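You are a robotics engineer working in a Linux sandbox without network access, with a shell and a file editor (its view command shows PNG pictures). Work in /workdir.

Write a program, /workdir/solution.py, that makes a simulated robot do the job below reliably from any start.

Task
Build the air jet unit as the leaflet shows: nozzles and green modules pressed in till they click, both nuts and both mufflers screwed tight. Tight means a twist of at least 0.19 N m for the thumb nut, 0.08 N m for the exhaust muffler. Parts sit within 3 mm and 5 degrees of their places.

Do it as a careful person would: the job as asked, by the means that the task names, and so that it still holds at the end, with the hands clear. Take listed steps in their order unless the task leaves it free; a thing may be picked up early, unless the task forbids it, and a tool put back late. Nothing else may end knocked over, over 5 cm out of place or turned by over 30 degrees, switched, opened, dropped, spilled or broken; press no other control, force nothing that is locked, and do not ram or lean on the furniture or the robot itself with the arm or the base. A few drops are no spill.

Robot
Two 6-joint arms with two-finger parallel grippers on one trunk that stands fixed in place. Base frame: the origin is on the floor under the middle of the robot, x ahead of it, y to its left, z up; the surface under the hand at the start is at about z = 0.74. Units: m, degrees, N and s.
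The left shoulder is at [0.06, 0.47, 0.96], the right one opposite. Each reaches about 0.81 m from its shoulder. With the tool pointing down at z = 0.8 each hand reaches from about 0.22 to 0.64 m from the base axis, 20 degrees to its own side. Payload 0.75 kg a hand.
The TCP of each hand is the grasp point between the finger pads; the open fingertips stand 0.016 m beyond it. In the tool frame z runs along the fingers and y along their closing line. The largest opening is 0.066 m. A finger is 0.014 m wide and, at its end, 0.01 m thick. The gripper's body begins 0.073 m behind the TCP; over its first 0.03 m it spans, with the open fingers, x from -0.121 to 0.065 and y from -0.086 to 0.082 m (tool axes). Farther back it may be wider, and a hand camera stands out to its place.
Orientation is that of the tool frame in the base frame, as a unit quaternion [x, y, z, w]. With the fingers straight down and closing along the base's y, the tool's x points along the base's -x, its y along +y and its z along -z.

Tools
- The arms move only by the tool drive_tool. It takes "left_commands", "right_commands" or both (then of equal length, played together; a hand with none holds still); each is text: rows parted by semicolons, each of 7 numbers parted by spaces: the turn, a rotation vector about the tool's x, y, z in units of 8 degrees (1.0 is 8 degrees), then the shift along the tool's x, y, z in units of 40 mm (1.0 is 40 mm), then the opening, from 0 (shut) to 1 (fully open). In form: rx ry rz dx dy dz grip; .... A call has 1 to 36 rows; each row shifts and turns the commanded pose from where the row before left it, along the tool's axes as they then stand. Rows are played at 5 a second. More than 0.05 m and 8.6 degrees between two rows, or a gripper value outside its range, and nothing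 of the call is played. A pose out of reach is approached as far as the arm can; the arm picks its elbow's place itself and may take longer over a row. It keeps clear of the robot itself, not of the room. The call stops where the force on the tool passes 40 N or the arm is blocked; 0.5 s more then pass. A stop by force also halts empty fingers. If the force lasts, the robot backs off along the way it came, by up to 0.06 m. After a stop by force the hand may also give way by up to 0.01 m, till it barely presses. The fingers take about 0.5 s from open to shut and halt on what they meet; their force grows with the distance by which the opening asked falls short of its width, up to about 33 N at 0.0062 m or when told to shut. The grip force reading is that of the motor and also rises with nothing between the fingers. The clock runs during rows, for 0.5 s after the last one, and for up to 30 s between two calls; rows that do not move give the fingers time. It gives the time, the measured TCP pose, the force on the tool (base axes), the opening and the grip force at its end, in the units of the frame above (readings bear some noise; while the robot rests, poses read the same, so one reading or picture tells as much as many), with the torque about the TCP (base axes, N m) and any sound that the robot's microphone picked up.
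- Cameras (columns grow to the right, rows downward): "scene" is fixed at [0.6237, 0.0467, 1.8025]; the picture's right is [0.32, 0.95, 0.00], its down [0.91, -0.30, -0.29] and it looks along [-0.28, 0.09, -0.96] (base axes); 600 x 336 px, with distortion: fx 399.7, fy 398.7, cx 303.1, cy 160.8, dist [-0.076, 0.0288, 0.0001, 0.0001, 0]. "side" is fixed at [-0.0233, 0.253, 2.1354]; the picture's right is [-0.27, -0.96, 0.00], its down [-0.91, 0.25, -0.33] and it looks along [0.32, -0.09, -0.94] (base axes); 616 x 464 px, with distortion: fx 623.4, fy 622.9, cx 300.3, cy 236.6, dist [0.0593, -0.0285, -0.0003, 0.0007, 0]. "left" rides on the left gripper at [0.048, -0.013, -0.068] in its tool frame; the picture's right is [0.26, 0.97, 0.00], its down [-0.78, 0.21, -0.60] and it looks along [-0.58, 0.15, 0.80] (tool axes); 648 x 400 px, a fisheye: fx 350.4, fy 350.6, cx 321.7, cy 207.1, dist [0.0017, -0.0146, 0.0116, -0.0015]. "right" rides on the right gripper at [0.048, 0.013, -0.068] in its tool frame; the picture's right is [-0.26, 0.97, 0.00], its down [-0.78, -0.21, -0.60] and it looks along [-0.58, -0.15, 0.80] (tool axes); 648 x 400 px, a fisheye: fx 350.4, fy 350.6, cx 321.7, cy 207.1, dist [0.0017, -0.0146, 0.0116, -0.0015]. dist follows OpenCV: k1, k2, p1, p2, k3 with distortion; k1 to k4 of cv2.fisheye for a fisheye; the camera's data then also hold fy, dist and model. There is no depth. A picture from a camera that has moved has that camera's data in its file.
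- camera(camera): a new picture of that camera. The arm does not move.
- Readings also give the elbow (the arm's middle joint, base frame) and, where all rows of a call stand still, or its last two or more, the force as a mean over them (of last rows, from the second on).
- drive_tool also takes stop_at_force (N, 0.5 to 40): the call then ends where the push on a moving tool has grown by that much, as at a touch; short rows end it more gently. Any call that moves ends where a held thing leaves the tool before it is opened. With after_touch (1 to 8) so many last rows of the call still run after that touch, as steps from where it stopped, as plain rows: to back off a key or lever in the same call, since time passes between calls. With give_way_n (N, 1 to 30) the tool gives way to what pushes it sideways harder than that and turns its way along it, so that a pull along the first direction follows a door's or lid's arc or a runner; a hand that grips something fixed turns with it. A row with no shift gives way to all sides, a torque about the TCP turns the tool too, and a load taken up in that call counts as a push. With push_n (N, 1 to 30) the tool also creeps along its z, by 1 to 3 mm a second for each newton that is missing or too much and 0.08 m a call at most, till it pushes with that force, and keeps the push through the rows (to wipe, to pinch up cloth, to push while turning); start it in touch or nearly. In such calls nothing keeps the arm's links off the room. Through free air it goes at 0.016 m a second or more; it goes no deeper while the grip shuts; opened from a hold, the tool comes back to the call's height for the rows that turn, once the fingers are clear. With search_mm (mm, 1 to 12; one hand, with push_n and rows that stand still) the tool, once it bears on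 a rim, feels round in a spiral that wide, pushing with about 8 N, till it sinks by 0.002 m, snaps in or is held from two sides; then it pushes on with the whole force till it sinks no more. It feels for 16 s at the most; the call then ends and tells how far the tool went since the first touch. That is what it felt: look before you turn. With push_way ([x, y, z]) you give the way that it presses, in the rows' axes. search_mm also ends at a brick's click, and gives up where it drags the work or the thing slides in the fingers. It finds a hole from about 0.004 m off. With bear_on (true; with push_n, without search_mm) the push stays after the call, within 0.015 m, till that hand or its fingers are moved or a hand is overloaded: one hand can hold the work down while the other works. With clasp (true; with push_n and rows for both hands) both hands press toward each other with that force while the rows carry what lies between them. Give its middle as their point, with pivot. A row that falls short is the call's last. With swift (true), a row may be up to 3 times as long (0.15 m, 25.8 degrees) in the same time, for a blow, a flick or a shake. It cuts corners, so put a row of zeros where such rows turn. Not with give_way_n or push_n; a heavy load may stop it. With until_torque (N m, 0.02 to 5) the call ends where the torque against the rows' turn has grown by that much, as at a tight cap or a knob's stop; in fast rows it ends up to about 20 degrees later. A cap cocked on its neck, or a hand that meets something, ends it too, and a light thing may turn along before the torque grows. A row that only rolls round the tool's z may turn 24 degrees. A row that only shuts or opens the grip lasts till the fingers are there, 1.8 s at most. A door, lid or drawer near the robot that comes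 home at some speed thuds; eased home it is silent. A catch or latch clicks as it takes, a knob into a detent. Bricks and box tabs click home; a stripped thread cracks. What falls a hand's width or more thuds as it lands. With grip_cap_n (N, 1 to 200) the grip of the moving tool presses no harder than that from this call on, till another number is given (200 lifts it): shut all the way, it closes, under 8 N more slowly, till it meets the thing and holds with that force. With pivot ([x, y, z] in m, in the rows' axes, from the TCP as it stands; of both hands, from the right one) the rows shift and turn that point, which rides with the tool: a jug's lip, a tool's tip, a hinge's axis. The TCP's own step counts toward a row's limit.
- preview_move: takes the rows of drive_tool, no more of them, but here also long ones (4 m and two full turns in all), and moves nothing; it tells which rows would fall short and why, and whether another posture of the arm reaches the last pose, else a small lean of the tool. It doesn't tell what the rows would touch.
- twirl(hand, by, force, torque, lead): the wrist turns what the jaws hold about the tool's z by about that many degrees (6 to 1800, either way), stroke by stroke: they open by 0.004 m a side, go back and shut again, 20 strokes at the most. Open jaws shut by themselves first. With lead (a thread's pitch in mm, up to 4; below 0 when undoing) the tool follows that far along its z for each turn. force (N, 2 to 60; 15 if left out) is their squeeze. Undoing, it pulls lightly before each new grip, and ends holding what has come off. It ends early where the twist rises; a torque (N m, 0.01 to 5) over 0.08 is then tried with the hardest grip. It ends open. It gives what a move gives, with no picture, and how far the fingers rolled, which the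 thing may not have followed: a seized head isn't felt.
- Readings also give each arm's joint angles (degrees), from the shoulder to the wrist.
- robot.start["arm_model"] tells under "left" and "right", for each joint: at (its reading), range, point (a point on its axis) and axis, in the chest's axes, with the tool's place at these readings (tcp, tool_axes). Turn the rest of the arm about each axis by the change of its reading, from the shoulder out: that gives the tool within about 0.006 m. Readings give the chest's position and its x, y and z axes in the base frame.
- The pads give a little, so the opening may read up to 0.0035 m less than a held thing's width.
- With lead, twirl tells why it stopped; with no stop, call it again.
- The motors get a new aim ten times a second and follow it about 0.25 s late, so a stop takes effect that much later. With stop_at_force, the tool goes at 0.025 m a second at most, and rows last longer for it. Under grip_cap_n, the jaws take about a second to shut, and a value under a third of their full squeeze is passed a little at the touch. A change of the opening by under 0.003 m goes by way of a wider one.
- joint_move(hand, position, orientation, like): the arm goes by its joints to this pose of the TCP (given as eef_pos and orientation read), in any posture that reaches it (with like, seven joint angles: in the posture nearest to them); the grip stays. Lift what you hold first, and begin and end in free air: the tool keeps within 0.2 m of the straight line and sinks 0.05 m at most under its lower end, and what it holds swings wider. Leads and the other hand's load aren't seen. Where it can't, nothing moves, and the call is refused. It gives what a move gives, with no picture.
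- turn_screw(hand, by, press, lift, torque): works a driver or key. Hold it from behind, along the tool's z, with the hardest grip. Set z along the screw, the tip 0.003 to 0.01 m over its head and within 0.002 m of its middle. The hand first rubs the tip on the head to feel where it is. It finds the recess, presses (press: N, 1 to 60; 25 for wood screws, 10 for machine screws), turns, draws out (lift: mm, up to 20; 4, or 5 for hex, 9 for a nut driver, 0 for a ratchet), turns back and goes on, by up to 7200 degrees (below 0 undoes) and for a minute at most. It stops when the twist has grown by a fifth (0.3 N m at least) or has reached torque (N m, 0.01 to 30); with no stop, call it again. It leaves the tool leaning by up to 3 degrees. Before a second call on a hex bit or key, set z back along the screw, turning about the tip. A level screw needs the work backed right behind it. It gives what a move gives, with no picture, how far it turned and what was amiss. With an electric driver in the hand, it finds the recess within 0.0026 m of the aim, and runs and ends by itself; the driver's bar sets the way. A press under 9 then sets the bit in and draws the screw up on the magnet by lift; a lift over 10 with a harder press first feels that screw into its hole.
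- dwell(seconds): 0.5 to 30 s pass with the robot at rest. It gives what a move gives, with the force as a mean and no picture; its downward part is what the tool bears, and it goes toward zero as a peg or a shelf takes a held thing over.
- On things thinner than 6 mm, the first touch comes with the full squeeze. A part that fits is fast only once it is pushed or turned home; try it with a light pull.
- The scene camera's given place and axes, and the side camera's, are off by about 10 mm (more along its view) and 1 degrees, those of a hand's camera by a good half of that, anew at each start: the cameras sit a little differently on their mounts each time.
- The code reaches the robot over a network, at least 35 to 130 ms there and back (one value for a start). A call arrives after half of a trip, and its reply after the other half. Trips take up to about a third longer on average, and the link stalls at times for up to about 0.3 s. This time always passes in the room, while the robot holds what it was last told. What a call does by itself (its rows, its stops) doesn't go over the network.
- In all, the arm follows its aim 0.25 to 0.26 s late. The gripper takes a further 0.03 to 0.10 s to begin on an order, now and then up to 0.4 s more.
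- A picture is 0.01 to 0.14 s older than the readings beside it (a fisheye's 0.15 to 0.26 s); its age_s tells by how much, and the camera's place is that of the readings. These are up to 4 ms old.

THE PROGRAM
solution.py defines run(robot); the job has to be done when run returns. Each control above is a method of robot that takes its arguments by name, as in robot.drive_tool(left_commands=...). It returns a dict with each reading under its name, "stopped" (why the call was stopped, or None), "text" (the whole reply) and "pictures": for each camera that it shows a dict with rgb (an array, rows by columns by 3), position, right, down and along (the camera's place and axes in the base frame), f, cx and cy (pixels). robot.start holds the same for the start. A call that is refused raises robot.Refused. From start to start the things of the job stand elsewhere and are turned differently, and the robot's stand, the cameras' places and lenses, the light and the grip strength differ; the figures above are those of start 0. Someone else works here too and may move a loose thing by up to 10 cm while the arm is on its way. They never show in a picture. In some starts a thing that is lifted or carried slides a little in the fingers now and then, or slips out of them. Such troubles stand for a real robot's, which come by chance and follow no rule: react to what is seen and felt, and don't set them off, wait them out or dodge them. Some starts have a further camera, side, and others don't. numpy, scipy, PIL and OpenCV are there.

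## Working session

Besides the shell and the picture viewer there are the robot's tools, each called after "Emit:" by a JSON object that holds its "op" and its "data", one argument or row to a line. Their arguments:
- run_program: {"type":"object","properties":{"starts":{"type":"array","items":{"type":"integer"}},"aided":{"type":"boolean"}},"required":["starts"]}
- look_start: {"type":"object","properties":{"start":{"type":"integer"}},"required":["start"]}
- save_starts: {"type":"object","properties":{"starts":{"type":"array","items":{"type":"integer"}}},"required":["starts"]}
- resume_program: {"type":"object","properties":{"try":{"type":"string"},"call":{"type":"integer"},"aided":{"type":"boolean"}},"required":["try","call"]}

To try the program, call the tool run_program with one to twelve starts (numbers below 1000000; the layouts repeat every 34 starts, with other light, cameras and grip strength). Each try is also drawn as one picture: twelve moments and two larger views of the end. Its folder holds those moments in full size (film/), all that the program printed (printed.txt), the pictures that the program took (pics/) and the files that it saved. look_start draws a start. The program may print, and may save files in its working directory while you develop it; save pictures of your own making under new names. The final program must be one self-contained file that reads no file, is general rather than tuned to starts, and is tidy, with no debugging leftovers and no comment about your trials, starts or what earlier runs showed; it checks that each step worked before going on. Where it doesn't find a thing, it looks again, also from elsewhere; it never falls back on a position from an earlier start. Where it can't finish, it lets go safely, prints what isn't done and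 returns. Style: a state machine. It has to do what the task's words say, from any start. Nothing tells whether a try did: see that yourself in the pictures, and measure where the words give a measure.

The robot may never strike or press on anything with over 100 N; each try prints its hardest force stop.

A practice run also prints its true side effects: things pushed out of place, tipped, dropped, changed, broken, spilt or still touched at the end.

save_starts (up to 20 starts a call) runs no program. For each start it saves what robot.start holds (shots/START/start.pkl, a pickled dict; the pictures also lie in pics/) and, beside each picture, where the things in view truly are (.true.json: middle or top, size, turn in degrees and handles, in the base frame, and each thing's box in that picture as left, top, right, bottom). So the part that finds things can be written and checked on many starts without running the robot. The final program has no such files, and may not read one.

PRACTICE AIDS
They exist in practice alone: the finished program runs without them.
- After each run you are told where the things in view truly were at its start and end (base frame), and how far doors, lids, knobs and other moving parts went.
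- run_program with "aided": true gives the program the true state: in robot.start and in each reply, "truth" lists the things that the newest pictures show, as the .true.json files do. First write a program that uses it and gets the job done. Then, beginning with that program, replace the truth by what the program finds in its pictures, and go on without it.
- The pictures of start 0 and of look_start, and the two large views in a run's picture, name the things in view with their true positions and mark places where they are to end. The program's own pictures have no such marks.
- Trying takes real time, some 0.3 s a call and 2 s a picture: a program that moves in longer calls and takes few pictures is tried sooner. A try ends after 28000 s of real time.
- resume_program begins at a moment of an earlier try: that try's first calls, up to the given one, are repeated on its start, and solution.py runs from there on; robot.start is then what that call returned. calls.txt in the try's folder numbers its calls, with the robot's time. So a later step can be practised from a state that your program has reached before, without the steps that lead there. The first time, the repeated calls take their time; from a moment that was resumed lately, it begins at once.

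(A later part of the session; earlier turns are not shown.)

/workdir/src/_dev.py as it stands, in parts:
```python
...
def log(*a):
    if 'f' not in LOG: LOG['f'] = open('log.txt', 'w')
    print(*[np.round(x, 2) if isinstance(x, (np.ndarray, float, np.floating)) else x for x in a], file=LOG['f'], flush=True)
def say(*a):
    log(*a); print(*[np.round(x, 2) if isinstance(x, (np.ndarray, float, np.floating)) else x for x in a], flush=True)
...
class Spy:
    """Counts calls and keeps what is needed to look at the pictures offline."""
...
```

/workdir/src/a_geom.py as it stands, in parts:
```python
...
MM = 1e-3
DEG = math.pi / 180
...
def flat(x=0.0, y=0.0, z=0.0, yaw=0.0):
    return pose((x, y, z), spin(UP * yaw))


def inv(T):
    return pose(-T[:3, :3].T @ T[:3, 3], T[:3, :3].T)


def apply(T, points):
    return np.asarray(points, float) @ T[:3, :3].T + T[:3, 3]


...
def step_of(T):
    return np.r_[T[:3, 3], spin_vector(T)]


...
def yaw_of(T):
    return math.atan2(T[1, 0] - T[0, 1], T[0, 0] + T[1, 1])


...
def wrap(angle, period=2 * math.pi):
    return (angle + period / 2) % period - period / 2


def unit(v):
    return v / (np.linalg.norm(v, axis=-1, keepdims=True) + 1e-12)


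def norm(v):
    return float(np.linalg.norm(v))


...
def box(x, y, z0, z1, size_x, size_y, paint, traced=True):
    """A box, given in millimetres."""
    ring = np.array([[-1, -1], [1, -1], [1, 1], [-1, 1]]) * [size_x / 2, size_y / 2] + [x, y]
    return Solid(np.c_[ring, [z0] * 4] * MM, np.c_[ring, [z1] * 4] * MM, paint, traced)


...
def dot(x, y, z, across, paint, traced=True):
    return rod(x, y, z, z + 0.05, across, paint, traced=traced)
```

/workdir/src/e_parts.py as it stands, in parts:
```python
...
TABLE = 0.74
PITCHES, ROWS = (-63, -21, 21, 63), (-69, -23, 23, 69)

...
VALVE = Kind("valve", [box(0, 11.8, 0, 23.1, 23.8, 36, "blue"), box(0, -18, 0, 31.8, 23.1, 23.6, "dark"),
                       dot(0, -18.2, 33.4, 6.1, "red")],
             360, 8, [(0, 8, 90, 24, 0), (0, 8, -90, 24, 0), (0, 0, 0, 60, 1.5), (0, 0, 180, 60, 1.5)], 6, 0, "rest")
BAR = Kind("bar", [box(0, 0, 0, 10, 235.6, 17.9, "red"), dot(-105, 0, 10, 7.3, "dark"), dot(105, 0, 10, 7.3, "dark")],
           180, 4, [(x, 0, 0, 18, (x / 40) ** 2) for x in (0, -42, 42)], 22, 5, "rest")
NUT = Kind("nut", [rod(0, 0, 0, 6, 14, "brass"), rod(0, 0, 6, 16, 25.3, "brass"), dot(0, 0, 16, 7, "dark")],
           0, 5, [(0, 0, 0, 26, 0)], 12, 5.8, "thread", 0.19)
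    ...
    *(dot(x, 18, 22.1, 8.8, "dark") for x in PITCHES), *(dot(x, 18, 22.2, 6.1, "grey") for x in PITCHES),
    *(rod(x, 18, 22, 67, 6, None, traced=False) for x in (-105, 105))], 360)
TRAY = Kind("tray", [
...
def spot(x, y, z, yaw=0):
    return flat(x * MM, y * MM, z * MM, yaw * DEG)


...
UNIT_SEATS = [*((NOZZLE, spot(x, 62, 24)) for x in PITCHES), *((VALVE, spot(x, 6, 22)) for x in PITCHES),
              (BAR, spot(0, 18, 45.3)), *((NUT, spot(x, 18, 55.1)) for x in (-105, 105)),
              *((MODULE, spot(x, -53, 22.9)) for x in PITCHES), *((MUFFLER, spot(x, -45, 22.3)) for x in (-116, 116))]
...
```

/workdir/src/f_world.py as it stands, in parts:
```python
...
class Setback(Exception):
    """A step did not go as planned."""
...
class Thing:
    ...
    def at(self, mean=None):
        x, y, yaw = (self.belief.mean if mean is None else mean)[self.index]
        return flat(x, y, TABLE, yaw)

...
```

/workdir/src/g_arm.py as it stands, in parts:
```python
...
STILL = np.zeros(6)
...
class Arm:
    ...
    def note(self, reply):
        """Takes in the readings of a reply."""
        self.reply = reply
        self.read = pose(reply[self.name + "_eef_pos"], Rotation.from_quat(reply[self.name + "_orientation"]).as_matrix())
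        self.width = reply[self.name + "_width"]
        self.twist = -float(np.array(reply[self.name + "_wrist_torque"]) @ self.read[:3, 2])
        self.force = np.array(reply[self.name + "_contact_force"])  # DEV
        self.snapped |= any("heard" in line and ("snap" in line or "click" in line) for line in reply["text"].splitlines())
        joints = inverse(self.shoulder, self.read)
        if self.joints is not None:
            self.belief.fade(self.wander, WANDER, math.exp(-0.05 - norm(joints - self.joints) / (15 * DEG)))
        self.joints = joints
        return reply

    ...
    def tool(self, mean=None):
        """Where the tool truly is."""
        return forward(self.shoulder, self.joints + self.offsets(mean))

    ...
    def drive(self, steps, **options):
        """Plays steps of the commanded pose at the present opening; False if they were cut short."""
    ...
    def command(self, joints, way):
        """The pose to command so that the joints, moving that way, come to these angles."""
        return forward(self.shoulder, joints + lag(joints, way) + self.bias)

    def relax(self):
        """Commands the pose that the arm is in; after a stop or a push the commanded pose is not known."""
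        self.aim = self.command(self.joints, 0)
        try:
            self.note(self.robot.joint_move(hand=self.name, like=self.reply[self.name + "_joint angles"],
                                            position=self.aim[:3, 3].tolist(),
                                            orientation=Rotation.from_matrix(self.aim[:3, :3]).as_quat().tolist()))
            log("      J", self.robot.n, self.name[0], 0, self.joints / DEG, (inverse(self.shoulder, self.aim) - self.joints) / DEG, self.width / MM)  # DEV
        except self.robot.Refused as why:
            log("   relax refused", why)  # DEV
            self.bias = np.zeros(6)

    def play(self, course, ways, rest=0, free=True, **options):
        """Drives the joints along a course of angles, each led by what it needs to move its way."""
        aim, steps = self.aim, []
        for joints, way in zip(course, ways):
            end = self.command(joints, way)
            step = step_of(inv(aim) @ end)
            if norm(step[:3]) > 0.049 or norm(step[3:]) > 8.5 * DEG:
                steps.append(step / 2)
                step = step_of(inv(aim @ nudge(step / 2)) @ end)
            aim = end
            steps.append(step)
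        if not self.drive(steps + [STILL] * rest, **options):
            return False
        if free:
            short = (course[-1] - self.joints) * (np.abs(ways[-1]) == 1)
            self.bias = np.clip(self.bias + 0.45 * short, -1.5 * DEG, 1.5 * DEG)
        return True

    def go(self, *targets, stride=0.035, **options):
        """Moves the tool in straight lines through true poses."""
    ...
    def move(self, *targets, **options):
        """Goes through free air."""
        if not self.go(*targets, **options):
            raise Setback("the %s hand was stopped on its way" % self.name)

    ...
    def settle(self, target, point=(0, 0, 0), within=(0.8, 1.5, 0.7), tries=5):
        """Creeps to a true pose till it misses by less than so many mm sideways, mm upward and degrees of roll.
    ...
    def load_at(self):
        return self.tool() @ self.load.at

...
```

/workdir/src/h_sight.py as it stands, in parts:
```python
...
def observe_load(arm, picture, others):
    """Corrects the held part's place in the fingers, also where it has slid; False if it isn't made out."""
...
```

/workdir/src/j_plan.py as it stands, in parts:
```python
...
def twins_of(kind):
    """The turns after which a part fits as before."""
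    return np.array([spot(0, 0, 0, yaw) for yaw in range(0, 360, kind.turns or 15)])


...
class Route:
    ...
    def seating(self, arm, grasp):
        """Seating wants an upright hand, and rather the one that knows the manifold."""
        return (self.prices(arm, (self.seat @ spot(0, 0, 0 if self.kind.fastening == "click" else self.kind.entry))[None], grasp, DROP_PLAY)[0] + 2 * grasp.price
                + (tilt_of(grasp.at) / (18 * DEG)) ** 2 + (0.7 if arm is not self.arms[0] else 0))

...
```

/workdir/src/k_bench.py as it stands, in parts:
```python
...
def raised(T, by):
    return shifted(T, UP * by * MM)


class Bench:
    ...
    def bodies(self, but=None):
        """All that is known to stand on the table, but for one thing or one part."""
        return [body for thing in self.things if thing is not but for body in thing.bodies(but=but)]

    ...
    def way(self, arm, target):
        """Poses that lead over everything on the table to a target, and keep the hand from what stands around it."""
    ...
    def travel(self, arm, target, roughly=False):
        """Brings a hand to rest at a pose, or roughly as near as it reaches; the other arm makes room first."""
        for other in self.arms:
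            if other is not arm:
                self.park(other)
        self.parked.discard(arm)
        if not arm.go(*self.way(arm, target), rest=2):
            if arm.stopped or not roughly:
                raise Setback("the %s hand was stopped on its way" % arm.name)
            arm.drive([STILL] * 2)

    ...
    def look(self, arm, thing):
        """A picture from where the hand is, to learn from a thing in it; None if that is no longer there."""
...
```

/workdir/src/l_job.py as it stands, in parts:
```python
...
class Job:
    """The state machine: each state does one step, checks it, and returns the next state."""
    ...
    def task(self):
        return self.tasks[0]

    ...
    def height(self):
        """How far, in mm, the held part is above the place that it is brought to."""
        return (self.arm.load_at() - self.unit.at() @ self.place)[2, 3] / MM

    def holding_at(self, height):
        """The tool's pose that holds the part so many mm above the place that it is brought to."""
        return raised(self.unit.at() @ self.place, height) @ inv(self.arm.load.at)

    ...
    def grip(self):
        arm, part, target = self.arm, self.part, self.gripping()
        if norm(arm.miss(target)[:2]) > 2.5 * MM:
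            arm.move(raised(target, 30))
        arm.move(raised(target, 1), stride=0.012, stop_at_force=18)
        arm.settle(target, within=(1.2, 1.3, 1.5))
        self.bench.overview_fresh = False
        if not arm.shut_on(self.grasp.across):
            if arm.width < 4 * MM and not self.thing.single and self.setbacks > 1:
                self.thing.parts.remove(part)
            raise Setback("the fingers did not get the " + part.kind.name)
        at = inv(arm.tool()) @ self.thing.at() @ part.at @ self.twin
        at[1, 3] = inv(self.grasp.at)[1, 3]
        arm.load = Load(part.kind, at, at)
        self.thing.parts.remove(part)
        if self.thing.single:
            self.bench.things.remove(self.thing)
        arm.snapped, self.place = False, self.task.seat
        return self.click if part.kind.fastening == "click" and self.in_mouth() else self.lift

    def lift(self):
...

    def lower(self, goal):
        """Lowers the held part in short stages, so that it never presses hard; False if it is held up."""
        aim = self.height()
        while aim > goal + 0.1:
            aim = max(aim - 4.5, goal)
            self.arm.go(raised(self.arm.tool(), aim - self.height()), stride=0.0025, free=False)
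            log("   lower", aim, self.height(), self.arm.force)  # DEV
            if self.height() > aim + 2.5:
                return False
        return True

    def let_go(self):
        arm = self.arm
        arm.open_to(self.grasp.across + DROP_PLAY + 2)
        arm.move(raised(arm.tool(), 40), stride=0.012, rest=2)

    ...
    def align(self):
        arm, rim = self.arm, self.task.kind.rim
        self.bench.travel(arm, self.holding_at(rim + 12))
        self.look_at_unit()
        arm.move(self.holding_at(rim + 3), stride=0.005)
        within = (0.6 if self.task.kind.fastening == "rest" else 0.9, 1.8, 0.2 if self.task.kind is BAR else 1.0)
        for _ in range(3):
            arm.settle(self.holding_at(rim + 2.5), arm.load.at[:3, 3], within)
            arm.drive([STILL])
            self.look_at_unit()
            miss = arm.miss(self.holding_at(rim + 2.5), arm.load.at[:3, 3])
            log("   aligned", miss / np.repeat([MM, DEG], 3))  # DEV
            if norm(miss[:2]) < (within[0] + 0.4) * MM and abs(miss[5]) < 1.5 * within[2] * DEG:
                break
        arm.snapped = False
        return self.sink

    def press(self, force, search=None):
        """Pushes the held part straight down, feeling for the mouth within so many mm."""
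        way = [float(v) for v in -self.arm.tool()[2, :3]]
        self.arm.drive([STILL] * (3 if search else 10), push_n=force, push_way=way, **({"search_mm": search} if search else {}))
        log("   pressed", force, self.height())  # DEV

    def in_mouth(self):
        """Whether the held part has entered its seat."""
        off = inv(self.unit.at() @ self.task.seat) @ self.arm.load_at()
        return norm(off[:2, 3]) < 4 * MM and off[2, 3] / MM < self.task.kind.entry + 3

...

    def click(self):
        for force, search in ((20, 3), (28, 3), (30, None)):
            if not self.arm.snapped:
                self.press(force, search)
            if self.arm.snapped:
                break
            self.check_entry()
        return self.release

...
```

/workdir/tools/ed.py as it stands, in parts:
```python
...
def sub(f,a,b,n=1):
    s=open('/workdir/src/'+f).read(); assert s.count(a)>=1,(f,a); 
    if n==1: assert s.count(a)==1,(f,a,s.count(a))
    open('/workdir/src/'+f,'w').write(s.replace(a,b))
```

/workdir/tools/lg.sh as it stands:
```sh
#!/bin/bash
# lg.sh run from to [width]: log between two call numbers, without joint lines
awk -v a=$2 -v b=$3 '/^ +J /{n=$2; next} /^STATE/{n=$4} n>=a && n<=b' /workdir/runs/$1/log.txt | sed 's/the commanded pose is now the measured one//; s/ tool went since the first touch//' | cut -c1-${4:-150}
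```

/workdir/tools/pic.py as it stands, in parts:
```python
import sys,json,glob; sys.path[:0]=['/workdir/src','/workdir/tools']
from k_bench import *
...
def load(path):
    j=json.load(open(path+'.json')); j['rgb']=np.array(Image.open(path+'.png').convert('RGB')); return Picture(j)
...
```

```bash
cd /workdir
cat > /tmp/e4.py <<'E'
import sys; sys.path.insert(0,'/workdir/tools')
from ed import sub
sub('g_arm.py','''        self.force = np.array(reply[self.name + "_contact_force"])  # DEV
''','''        self.force = np.array(reply[self.name + "_contact_force"])
''')
sub('g_arm.py','''        self.aim = self.command(self.joints, 0)
        try:
''','''        self.aim = self.command(self.joints, 0)
        self.restate()

    def restate(self):
        """Commands the aim outright: over many rows the commanded pose strays from their sum."""
        try:
''')
sub('g_arm.py','''            log("   relax refused", why)  # DEV
            self.bias = np.zeros(6)
''','''            log("   restate refused", why)  # DEV
            self.drive([STILL] * 2)
''')
sub('g_arm.py','''        if not self.drive(steps + [STILL] * rest, **options):
            return False
        if free:''','''        if not self.drive(steps + [STILL] * rest, **options):
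            return False
        if len(steps) > 10 and free:
            self.restate()
        if free:''')
sub('e_parts.py','for x in (0, -42, 42)], 22, 5, "rest")','for x in (0, -42, 42)], 22, 9, "studs")')
sub('e_parts.py','(0, 0, 180, 60, 1.5)], 6, 0, "rest")','(0, 0, 180, 60, 1.5)], 6, 0, "pins")')
sub('j_plan.py','(self.seat @ spot(0, 0, 0 if self.kind.fastening == "click" else self.kind.entry))[None]','(self.seat @ spot(0, 0, 0 if self.kind.fastening == "click" else min(self.kind.entry, 6)))[None]')
s=open('/workdir/src/l_job.py').read()
a=s.index('    def lower(self'); b=s.index('    def let_go')
s=s[:a]+'''    def lower(self, floor):
        """Lowers the held part in short stages, till it bears on something or is down at that height."""
        arm, aim = self.arm, self.height()
        while self.height() > floor + 1:
            aim = min(aim - 1.5, max(aim - 4.5, floor - 1))
            arm.go(raised(arm.tool(), aim - self.height()), stride=0.0025, free=False)
            log("   lower", aim, self.height(), arm.force)  # DEV
            if self.height() - aim > (1.5 if arm.force[2] > 5 else 7):
                break

'''+s[b:]
a=s.index('    def in_mouth(self'); b=s.index('    def click(self')
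s=s[:a]+'''    def off_place(self):
        """The held part's pose, counted from the place that it is brought to."""
        return inv(self.unit.at() @ self.place) @ self.arm.load_at()

    def in_mouth(self):
        """Whether the held part has entered its seat."""
        off = inv(self.unit.at() @ self.task.seat) @ self.arm.load_at()
        square = self.task.kind is not BAR or abs(wrap(yaw_of(off), math.pi)) < 2 * DEG
        return square and norm(off[:2, 3]) < 4 * MM and off[2, 3] / MM < self.task.kind.entry + 3

    def glance(self):
        """Corrects the places of the manifold and of the held part, if a picture shows them."""
        picture = self.bench.look(self.arm, self.unit)
        if picture:
            observe_load(self.arm, picture, self.bench.bodies())
        log("   sunk", step_of(self.off_place()) / np.repeat([MM, DEG], 3))  # DEV

    def check_entry(self):
        self.glance()
        if not self.in_mouth():
            raise Setback("the %s did not go into its seat" % self.task.kind.name)

    def sink(self):
        kind = self.task.kind
        self.lower(kind.entry - 2)
        if kind.fastening == "click":
            return self.click
        for search in (3, 4):
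            if self.height() > kind.entry + 0.4 * min(kind.rim - kind.entry, 6):
                self.press(7, search)
                self.lower(kind.entry - 2)
        self.check_entry()
        return self.start_thread if kind.fastening == "thread" else self.release

    def rub(self, *offsets):
        """Slides the held part, under a light push, through these level offsets from its place."""
        frame, off = self.unit.at() @ self.place, self.off_place()
        hold = inv(frame @ flat(*off[:2, 3], 0, yaw_of(off))) @ raised(self.arm.tool(), -3.5)
        self.arm.go(*(frame @ offset @ hold for offset in offsets), stride=0.0007, free=False)
        log("   rubbed", self.height(), self.arm.force)  # DEV

    def sink_bar(self):
        """Works the bar down over both studs: along them while it lies on both, swinging once one end is on."""
        for attempt in range(7):
            self.lower(-2)
            self.glance()
            off = self.off_place()
            ends = apply(off, [(x * MM, 0, 0) for x in STUDS])[:, 2] / MM
            log("   ends", ends)  # DEV
            if ends.max() < 3.5 or (ends.max() < 15 and attempt > 4):
                break
            self.arm.relax()
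            if ends.max() < 15:
                self.press(7, 2)
            elif ends.min() > 17:
                self.rub(*(spot(x, (0, 0.8, -0.8)[attempt % 3], 0) for x in (0, -3, 3, 0)))
            else:
                x = STUDS[ends.argmin()]
                along = off[0, 3] / MM + (0, 1, -1)[attempt % 3]
                self.rub(*(spot(along + x, 0, 0, yaw) @ spot(-x, 0, 0) for yaw in (0, 1, -1, 0)))
        self.check_entry()
        return self.release

'''+s[b:]
open('/workdir/src/l_job.py','w').write(s)
sub('l_job.py','''        return (self.arm.load_at() - self.unit.at() @ self.place)[2, 3] / MM
''','''        return (self.arm.load_at() - self.unit.at() @ self.place)[2, 3] / MM
''')
sub('l_job.py','within = (0.6 if self.task.kind.fastening == "rest" else 0.9,','within = (0.6 if self.task.kind.fastening in ("pins", "studs") else 0.9,')
sub('l_job.py','''        arm.snapped = False
        return self.sink
''','''        arm.snapped = False
        return self.sink_bar if self.task.kind is BAR else self.sink
''')
sub('l_job.py','''        return self.click if part.kind.fastening == "click" and self.in_mouth() else self.lift
''','''        if self.in_mouth():
            self.place = min((self.place @ twin for twin in twins_of(part.kind)), key=lambda at: abs(yaw_of(inv(self.unit.at() @ at) @ arm.load_at())))
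            return self.sink_bar if part.kind is BAR else self.sink
        return self.lift
''')
sub('e_parts.py','PITCHES, ROWS = (-63, -21, 21, 63), (-69, -23, 23, 69)','PITCHES, STUDS, ROWS = (-63, -21, 21, 63), (-105, 105), (-69, -23, 23, 69)')
sub('e_parts.py','for x in (-105, 105))], 360)','for x in STUDS)], 360)')
sub('e_parts.py','*((NUT, spot(x, 18, 55.1)) for x in (-105, 105))','*((NUT, spot(x, 18, 55.1)) for x in STUDS)')
sub('e_parts.py','box(0, 0, 0, 10, 235.6, 17.9, "red"), dot(-105, 0, 10, 7.3, "dark"), dot(105, 0, 10, 7.3, "dark")]','box(0, 0, 0, 10, 236.6, 17.9, "red"), *(dot(x, 0, 10, 7.6, "dark") for x in STUDS)]')
sub('k_bench.py','if not arm.go(*self.way(arm, target), rest=2):','if not arm.go(*self.way(arm, target), rest=1):')
E
python3 /tmp/e4.py
cat > /tmp/x2.py <<'E'

class Trial(Job):
    def take_stock(self):
        self.tasks = [t for t in self.tasks if t.kind in (VALVE, BAR) and t.action == "fit"]
        Job.take_stock(self)
        self.tasks = self.tasks[-1:]
        self.errs = [(0, 0, 0), (1.8, 0, 0), (-1.8, 0, 0), (0, 0.9, 0.45), (0.5, -1, 0.45), (0, 1.6, 0), (1.5, 1, -0.3)]
        self.err = None
        return self.choose
    def sink_bar(self):
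        self.err = self.errs.pop(0); self.n0 = self.robot.n
        e = spot(self.err[0], self.err[1], 0, self.err[2])
        self.arm.settle(raised(self.unit.at() @ self.place @ e, 24.5) @ inv(self.arm.load.at), self.arm.load.at[:3, 3], (0.5, 1.8, 0.15))
        self.trace = []
        try: return Job.sink_bar(self)
        finally: say("TRIAL", self.err, self.robot.n - self.n0, " ".join(self.trace))
    def glance(self):
        Job.glance(self); e = apply(self.off_place(), [(x * MM, 0, 0) for x in STUDS])[:, 2] / MM
        self.trace.append("%.0f/%.0f" % tuple(e))
    def lower(self, floor): Job.lower(self, max(floor, -1))
    def release(self):
        if not self.errs: return Job.release(self)
        a = self.arm; a.relax()
        for h in range(6):
            a.go(self.holding_at(self.height() + 5), stride=0.0025, free=False)
        a.move(self.holding_at(36), stride=0.005); self.glance()
        return self.align
    def review(self): return None
def run(robot):
    robot = Spy(robot); robot.Refused = robot.r.Refused
    Trial(robot).run()
E
python3 build.py /tmp/x2.py
```

```text
2006 lines
```

Emit:
{"op": "run_program", "data": {
  "starts": [4,11,14,19]
}}

```text
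start 4: the program ran to its end; ended at 611 s after 370 calls; force stops 0; side effects: none; picture: runs/018_start4/film.png
truly, at the start (base frame, m): valve manifold middle [0.367, 0.191, 0.773], turned -90.0 degrees; solenoid valve middle [0.475, 0.603, 0.756], turned -36.0 degrees; solenoid valve middle [0.252, 0.374, 0.756], turned 169.0 degrees; solenoid valve middle [0.496, 0.427, 0.756], turned 151.0 degrees; solenoid valve middle [0.393, 0.453, 0.756], turned -47.0 degrees; clamp bar middle [0.542, 0.26, 0.745], turned 87.0 degrees; driver module middle [0.418, 0.005, 0.764], turned -94.0 degrees; air nozzle middle [0.473, 0.001, 0.763], turned 176.0 degrees; driver module middle [0.415, -0.041, 0.764], turned -94.0 degrees; air nozzle middle [0.469, -0.045, 0.763], turned 176.0 degrees; driver module middle [0.411, -0.087, 0.764], turned -94.0 degrees; air nozzle middle [0.466, -0.091, 0.763], turned 176.0 degrees; driver module middle [0.408, -0.132, 0.764], turned -94.0 degrees; air nozzle middle [0.462, -0.137, 0.763], turned 176.0 degrees; thumb nut middle [0.481, 0.277, 0.748], turned -116.0 degrees; exhaust muffler middle [0.521, -0.026, 0.765], turned 176.0 degrees
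truly, at the end (base frame, m): valve manifold middle [0.368, 0.191, 0.773], turned -90.0 degrees; solenoid valve middle [0.475, 0.603, 0.756], turned -36.0 degrees; solenoid valve middle [0.252, 0.374, 0.756], turned 169.0 degrees; solenoid valve middle [0.496, 0.427, 0.756], turned 151.0 degrees; solenoid valve middle [0.393, 0.453, 0.756], turned -47.0 degrees; clamp bar middle [0.384, 0.191, 0.771], turned 90.0 degrees; driver module middle [0.418, 0.005, 0.764], turned -94.0 degrees; air nozzle middle [0.473, 0.001, 0.763], turned 176.0 degrees; driver module middle [0.415, -0.041, 0.764], turned -94.0 degrees; air nozzle middle [0.469, -0.045, 0.763], turned 176.0 degrees; driver module middle [0.411, -0.087, 0.764], turned -94.0 degrees; air nozzle middle [0.466, -0.091, 0.763], turned 176.0 degrees; driver module middle [0.408, -0.132, 0.764], turned -94.0 degrees; air nozzle middle [0.462, -0.137, 0.763], turned 176.0 degrees; thumb nut middle [0.481, 0.277, 0.748], turned -116.0 degrees; exhaust muffler middle [0.521, -0.026, 0.765], turned 176.0 degrees
TRIAL (0, 0, 0) 36 8/9 8/9 8/9 8/10 3/17 3/16 2/16 2/16
TRIAL (1.8, 0, 0) 17 8/9 -9/8 -22/-20 -22/-20
TRIAL (-1.8, 0, 0) 19 20/21 8/9 -21/-21 -21/-21
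TRIAL (0, 0.9, 0.45) 14 20/20 0/-3 0/-4
TRIAL (0.5, -1, 0.45) 19 20/20 5/-6 -22/-20 -22/-20
TRIAL (0, 1.6, 0) 29 20/21 9/20 8/9 8/9 8/9 7/-8 7/-8
TRIAL (1.5, 1, -0.3) 12 -3/-2 -3/-2

start 11: the program ran to its end; ended at 476 s after 260 calls; force stops 0; side effects: none; picture: runs/018_start11/film.png
truly, at the start (base frame, m): valve manifold middle [0.47, 0.14, 0.773], turned 2.0 degrees; solenoid valve middle [0.421, 0.372, 0.756], turned -12.0 degrees; solenoid valve middle [0.568, 0.332, 0.756], turned 87.0 degrees; solenoid valve middle [0.466, 0.458, 0.756], turned 62.0 degrees; solenoid valve middle [0.667, 0.162, 0.756], turned 77.0 degrees; clamp bar middle [0.662, 0.36, 0.745], turned -73.0 degrees; driver module middle [0.353, 0.009, 0.764], turned -86.0 degrees; air nozzle middle [0.408, 0.013, 0.763], turned -176.0 degrees; driver module middle [0.356, -0.036, 0.764], turned -86.0 degrees; air nozzle middle [0.411, -0.033, 0.763], turned -176.0 degrees; driver module middle [0.359, -0.082, 0.764], turned -86.0 degrees; air nozzle middle [0.414, -0.079, 0.763], turned -176.0 degrees; driver module middle [0.362, -0.128, 0.764], turned -86.0 degrees; air nozzle middle [0.417, -0.125, 0.763], turned -176.0 degrees; thumb nut middle [0.547, -0.041, 0.748], turned -54.0 degrees; exhaust muffler middle [0.46, -0.007, 0.765], turned -176.0 degrees
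truly, at the end (base frame, m): valve manifold middle [0.47, 0.14, 0.773], turned 2.0 degrees; solenoid valve middle [0.421, 0.372, 0.756], turned -12.0 degrees; solenoid valve middle [0.568, 0.332, 0.756], turned 87.0 degrees; solenoid valve middle [0.466, 0.458, 0.756], turned 62.0 degrees; solenoid valve middle [0.667, 0.162, 0.756], turned 77.0 degrees; clamp bar middle [0.45, 0.152, 0.793], turned 1.0 degrees; driver module middle [0.353, 0.009, 0.764], turned -86.0 degrees; air nozzle middle [0.408, 0.013, 0.763], turned -176.0 degrees; driver module middle [0.356, -0.036, 0.764], turned -86.0 degrees; air nozzle middle [0.411, -0.033, 0.763], turned -176.0 degrees; driver module middle [0.359, -0.082, 0.764], turned -86.0 degrees; air nozzle middle [0.414, -0.079, 0.763], turned -176.0 degrees; driver module middle [0.362, -0.128, 0.764], turned -86.0 degrees; air nozzle middle [0.417, -0.125, 0.763], turned -176.0 degrees; thumb nut middle [0.547, -0.041, 0.748], turned -54.0 degrees; exhaust muffler middle [0.46, -0.007, 0.765], turned -176.0 degrees
TRIAL (0, 0, 0) 32 14/-12 13/-16 19/-30 21/-28 21/-30 19/-30 18/-30 17/-30
SETBACK call 146 sink_bar the bar did not go into its seat
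TRIAL (1.8, 0, 0) 34 20/-22 21/-27 20/-28 20/-29 19/-30 19/-29 18/-29 18/-29
SETBACK call 191 sink_bar the bar did not go into its seat
TRIAL (-1.8, 0, 0) 35 22/-21 22/-23 21/-24 21/-26 21/-27 20/-29 19/-29 19/-29
SETBACK call 248 sink_bar the bar did not go into its seat
SETBACK call 249 carry there is no place for the bar
SETBACK call 250 carry there is no place for the bar
SETBACK call 251 carry there is no place for the bar
SETBACK call 252 carry there is no place for the bar
SETBACK call 253 carry there is no place for the bar
SETBACK call 254 carry there is no place for the bar
Stopped, since there is no place for the bar. Not done: fit bar.

start 14: the program ran to its end; ended at 648 s after 360 calls; force stops 0; side effects: none; picture: runs/018_start14/film.png
truly, at the start (base frame, m): valve manifold middle [0.333, 0.158, 0.773], turned -105.0 degrees; solenoid valve middle [0.502, 0.228, 0.756], turned -93.0 degrees; solenoid valve middle [0.36, 0.449, 0.756], turned -101.0 degrees; solenoid valve middle [0.455, 0.445, 0.756], turned 178.0 degrees; solenoid valve middle [0.385, 0.516, 0.756], turned -53.0 degrees; clamp bar middle [0.569, 0.292, 0.745], turned -94.0 degrees; driver module middle [0.328, -0.056, 0.764], turned -88.0 degrees; air nozzle middle [0.383, -0.053, 0.763], turned -178.0 degrees; driver module middle [0.329, -0.102, 0.764], turned -88.0 degrees; air nozzle middle [0.384, -0.099, 0.763], turned -178.0 degrees; driver module middle [0.331, -0.148, 0.764], turned -88.0 degrees; air nozzle middle [0.386, -0.145, 0.763], turned -178.0 degrees; driver module middle [0.333, -0.194, 0.764], turned -88.0 degrees; air nozzle middle [0.388, -0.191, 0.763], turned -178.0 degrees; thumb nut middle [0.483, 0.074, 0.748], turned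 21.0 degrees; exhaust muffler middle [0.433, -0.074, 0.765], turned -178.0 degrees
truly, at the end (base frame, m): valve manifold middle [0.331, 0.162, 0.773], turned -104.0 degrees; solenoid valve middle [0.502, 0.228, 0.756], turned -93.0 degrees; solenoid valve middle [0.36, 0.449, 0.756], turned -101.0 degrees; solenoid valve middle [0.455, 0.445, 0.756], turned 178.0 degrees; solenoid valve middle [0.385, 0.516, 0.756], turned -53.0 degrees; clamp bar middle [0.347, 0.158, 0.771], turned -104.0 degrees; driver module middle [0.328, -0.056, 0.764], turned -88.0 degrees; air nozzle middle [0.383, -0.053, 0.763], turned -178.0 degrees; driver module middle [0.329, -0.102, 0.764], turned -88.0 degrees; air nozzle middle [0.384, -0.099, 0.763], turned -178.0 degrees; driver module middle [0.331, -0.148, 0.764], turned -88.0 degrees; air nozzle middle [0.386, -0.145, 0.763], turned -178.0 degrees; driver module middle [0.333, -0.194, 0.764], turned -88.0 degrees; air nozzle middle [0.388, -0.191, 0.763], turned -178.0 degrees; thumb nut middle [0.483, 0.074, 0.748], turned 21.0 degrees; exhaust muffler middle [0.433, -0.074, 0.765], turned -178.0 degrees
SETBACK call 87 set_down something is in the way of the bar
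TRIAL (0, 0, 0) 13 -4/-1 -4/-1
TRIAL (1.8, 0, 0) 9 -3/-1 -3/-1
TRIAL (-1.8, 0, 0) 22 21/21 21/21 21/21 -2/-3 -2/-3
TRIAL (0, 0.9, 0.45) 32 9/9 -5/6 -7/5 -9/7 -9/7 -11/9 -10/9
SETBACK call 246 sink_bar the bar did not go into its seat
TRIAL (0.5, -1, 0.45) 19 21/21 9/-8 7/-11 -1/-17 -1/-17
TRIAL (0, 1.6, 0) 31 21/21 21/21 6/-4 6/-7 5/-7 5/-7 5/-7
TRIAL (1.5, 1, -0.3) 17 21/22 -6/2 -7/1

start 19: the program ran to its end; ended at 656 s after 405 calls; force stops 0; side effects: none; picture: runs/018_start19/film.png
truly, at the start (base frame, m): valve manifold middle [0.404, 0.169, 0.773], turned -65.0 degrees; solenoid valve middle [0.338, 0.406, 0.756], turned -52.0 degrees; solenoid valve middle [0.339, 0.514, 0.756], turned -88.0 degrees; solenoid valve middle [0.506, 0.503, 0.756], turned -50.0 degrees; solenoid valve middle [0.53, 0.417, 0.756], turned 68.0 degrees; clamp bar middle [0.58, 0.218, 0.745], turned 86.0 degrees; driver module middle [0.351, -0.057, 0.764], turned -97.0 degrees; air nozzle middle [0.405, -0.064, 0.763], turned 173.0 degrees; driver module middle [0.345, -0.102, 0.764], turned -97.0 degrees; air nozzle middle [0.4, -0.109, 0.763], turned 173.0 degrees; driver module middle [0.339, -0.148, 0.764], turned -97.0 degrees; air nozzle middle [0.394, -0.155, 0.763], turned 173.0 degrees; driver module middle [0.333, -0.193, 0.764], turned -97.0 degrees; air nozzle middle [0.388, -0.2, 0.763], turned 173.0 degrees; thumb nut middle [0.636, -0.09, 0.748], turned -156.0 degrees; exhaust muffler middle [0.452, -0.093, 0.765], turned 173.0 degrees
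truly, at the end (base frame, m): valve manifold middle [0.404, 0.168, 0.773], turned -65.0 degrees; solenoid valve middle [0.338, 0.406, 0.756], turned -52.0 degrees; solenoid valve middle [0.339, 0.514, 0.756], turned -88.0 degrees; solenoid valve middle [0.506, 0.503, 0.756], turned -50.0 degrees; solenoid valve middle [0.53, 0.417, 0.756], turned 68.0 degrees; clamp bar middle [0.419, 0.175, 0.771], turned 115.0 degrees; driver module middle [0.351, -0.057, 0.764], turned -97.0 degrees; air nozzle middle [0.405, -0.064, 0.763], turned 173.0 degrees; driver module middle [0.345, -0.102, 0.764], turned -97.0 degrees; air nozzle middle [0.4, -0.109, 0.763], turned 173.0 degrees; driver module middle [0.339, -0.148, 0.764], turned -97.0 degrees; air nozzle middle [0.394, -0.155, 0.763], turned 173.0 degrees; driver module middle [0.333, -0.193, 0.764], turned -97.0 degrees; air nozzle middle [0.388, -0.2, 0.763], turned 173.0 degrees; thumb nut middle [0.636, -0.09, 0.748], turned -156.0 degrees; exhaust muffler middle [0.452, -0.093, 0.765], turned 173.0 degrees
SETBACK call 80 lift the bar has left the fingers
TRIAL (0, 0, 0) 13 -3/-5 -3/-5
TRIAL (1.8, 0, 0) 14 15/13 -19/-20 -19/-20
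TRIAL (-1.8, 0, 0) 34 21/21 9/9 9/9 8/11 10/9 10/9 10/9
TRIAL (0, 0.9, 0.45) 35 15/27 12/21 10/21 10/21 10/21 5/28 5/28 6/27
SETBACK call 261 sink_bar the bar did not go into its seat
TRIAL (0.5, -1, 0.45) 20 5/9 -9/8 -10/6 -28/-14 -28/-14
SETBACK call 305 sink_bar the bar did not go into its seat
TRIAL (0, 1.6, 0) 19 22/20 10/8 -29/-12 -29/-12
SETBACK call 331 sink_bar the bar did not go into its seat
TRIAL (1.5, 1, -0.3) 18 18/26 18/26 -9/2 -10/2
SETBACK call 357 sink_bar the bar did not go into its seat
Traceback (most recent call last):
  File "solution.py", line 1503, in run
    state = state()
  File "solution.py", line 1985, in sink_bar
    self.err = self.errs.pop(0); self.n0 = self.robot.n
               ~~~~~~~~~~~~~^^^
IndexError: pop from empty list

SETBACK call 371 sink_bar pop from empty list
Traceback (most recent call last):
  File "solution.py", line 1503, in run
    state = state()
  File "solution.py", line 1985, in sink_bar
    self.err = self.errs.pop(0); self.n0 = self.robot.n
               ~~~~~~~~~~~~~^^^
IndexError: pop from empty list

SETBACK call 378 sink_bar pop from empty list
Traceback (most recent call last):
  File "solution.py", line 1503, in run
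    state = state()
  File "solution.py", line 1985, in sink_bar
    self.err = self.errs.pop(0); self.n0 = self.robot.n
               ~~~~~~~~~~~~~^^^
IndexError: pop from empty list

SETBACK call 393 sink_bar pop from empty list
Traceback (most recent call last):
  File "solution.py", line 1503, in run
    state = state()
  File "solution.py", line 1985, in sink_bar
    self.err = self.errs.pop(0); self.n0 = self.robot.n
               ~~~~~~~~~~~~~^^^
IndexError: pop from empty list

SETBACK call 399 sink_bar pop from empty list
Stopped, since pop from empty list. Not done: fit bar.
```

```bash
cd /workdir; ls; wc -l src/*; cat build.py; cat /tmp/x2.py
```

```text
__pycache__
build.py
exp.py
pics
probe.py
runs
shots
solution.py
src
start0
tools
v
      0 src/__pycache__
     40 src/_dev.py
    148 src/a_geom.py
    218 src/b_vision.py
     75 src/c_kin.py
     56 src/d_hand.py
     57 src/e_parts.py
     84 src/f_world.py
    200 src/g_arm.py
     65 src/h_sight.py
      5 src/head.txt
    136 src/i_find.py
    191 src/j_plan.py
    198 src/k_bench.py
    510 src/l_job.py
   1983 total
"""Concatenates src/ into solution.py; without --final the lines marked DEV stay in."""
import sys,glob,re
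final='--final' in sys.argv
out=[]
head=open('/workdir/src/head.txt').read()
for f in sorted(glob.glob('/workdir/src/[a-z]_*.py')):
    lines=[l for l in open(f).read().split('\n') if not re.match(r'from [a-z]?_\w+ import \*',l)]
    if final: lines=[l for l in lines if not l.endswith('# DEV')]
    out.append('\n'.join(lines).strip('\n'))
text=head+('' if final else open('/workdir/src/_dev.py').read()+'\n')+'\n\n\n'.join(out)+'\n'
extra=[a for a in sys.argv[1:] if a.endswith('.py')]
for e in extra: text+='\n\n'+open(e).read()
open('/workdir/solution.py','w').write(text)
compile(text,'solution.py','exec');print(len(text.split('\n')),'lines')

class Trial(Job):
    def take_stock(self):
        self.tasks = [t for t in self.tasks if t.kind in (VALVE, BAR) and t.action == "fit"]
        Job.take_stock(self)
        self.tasks = self.tasks[-1:]
        self.errs = [(0, 0, 0), (1.8, 0, 0), (-1.8, 0, 0), (0, 0.9, 0.45), (0.5, -1, 0.45), (0, 1.6, 0), (1.5, 1, -0.3)]
        self.err = None
        return self.choose
    def sink_bar(self):
        self.err = self.errs.pop(0); self.n0 = self.robot.n
        e = spot(self.err[0], self.err[1], 0, self.err[2])
        self.arm.settle(raised(self.unit.at() @ self.place @ e, 24.5) @ inv(self.arm.load.at), self.arm.load.at[:3, 3], (0.5, 1.8, 0.15))
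        self.trace = []
        try: return Job.sink_bar(self)
        finally: say("TRIAL", self.err, self.robot.n - self.n0, " ".join(self.trace))
    def glance(self):
        Job.glance(self); e = apply(self.off_place(), [(x * MM, 0, 0) for x in STUDS])[:, 2] / MM
        self.trace.append("%.0f/%.0f" % tuple(e))
    def lower(self, floor): Job.lower(self, max(floor, -1))
    def release(self):
        if not self.errs: return Job.release(self)
        a = self.arm; a.relax()
        for h in range(6):
            a.go(self.holding_at(self.height() + 5), stride=0.0025, free=False)
        a.move(self.holding_at(36), stride=0.005); self.glance()
        return self.align
    def review(self): return None
def run(robot):
    robot = Spy(robot); robot.Refused = robot.r.Refused
    Trial(robot).run()wc: src/__pycache__: Is a directory
```

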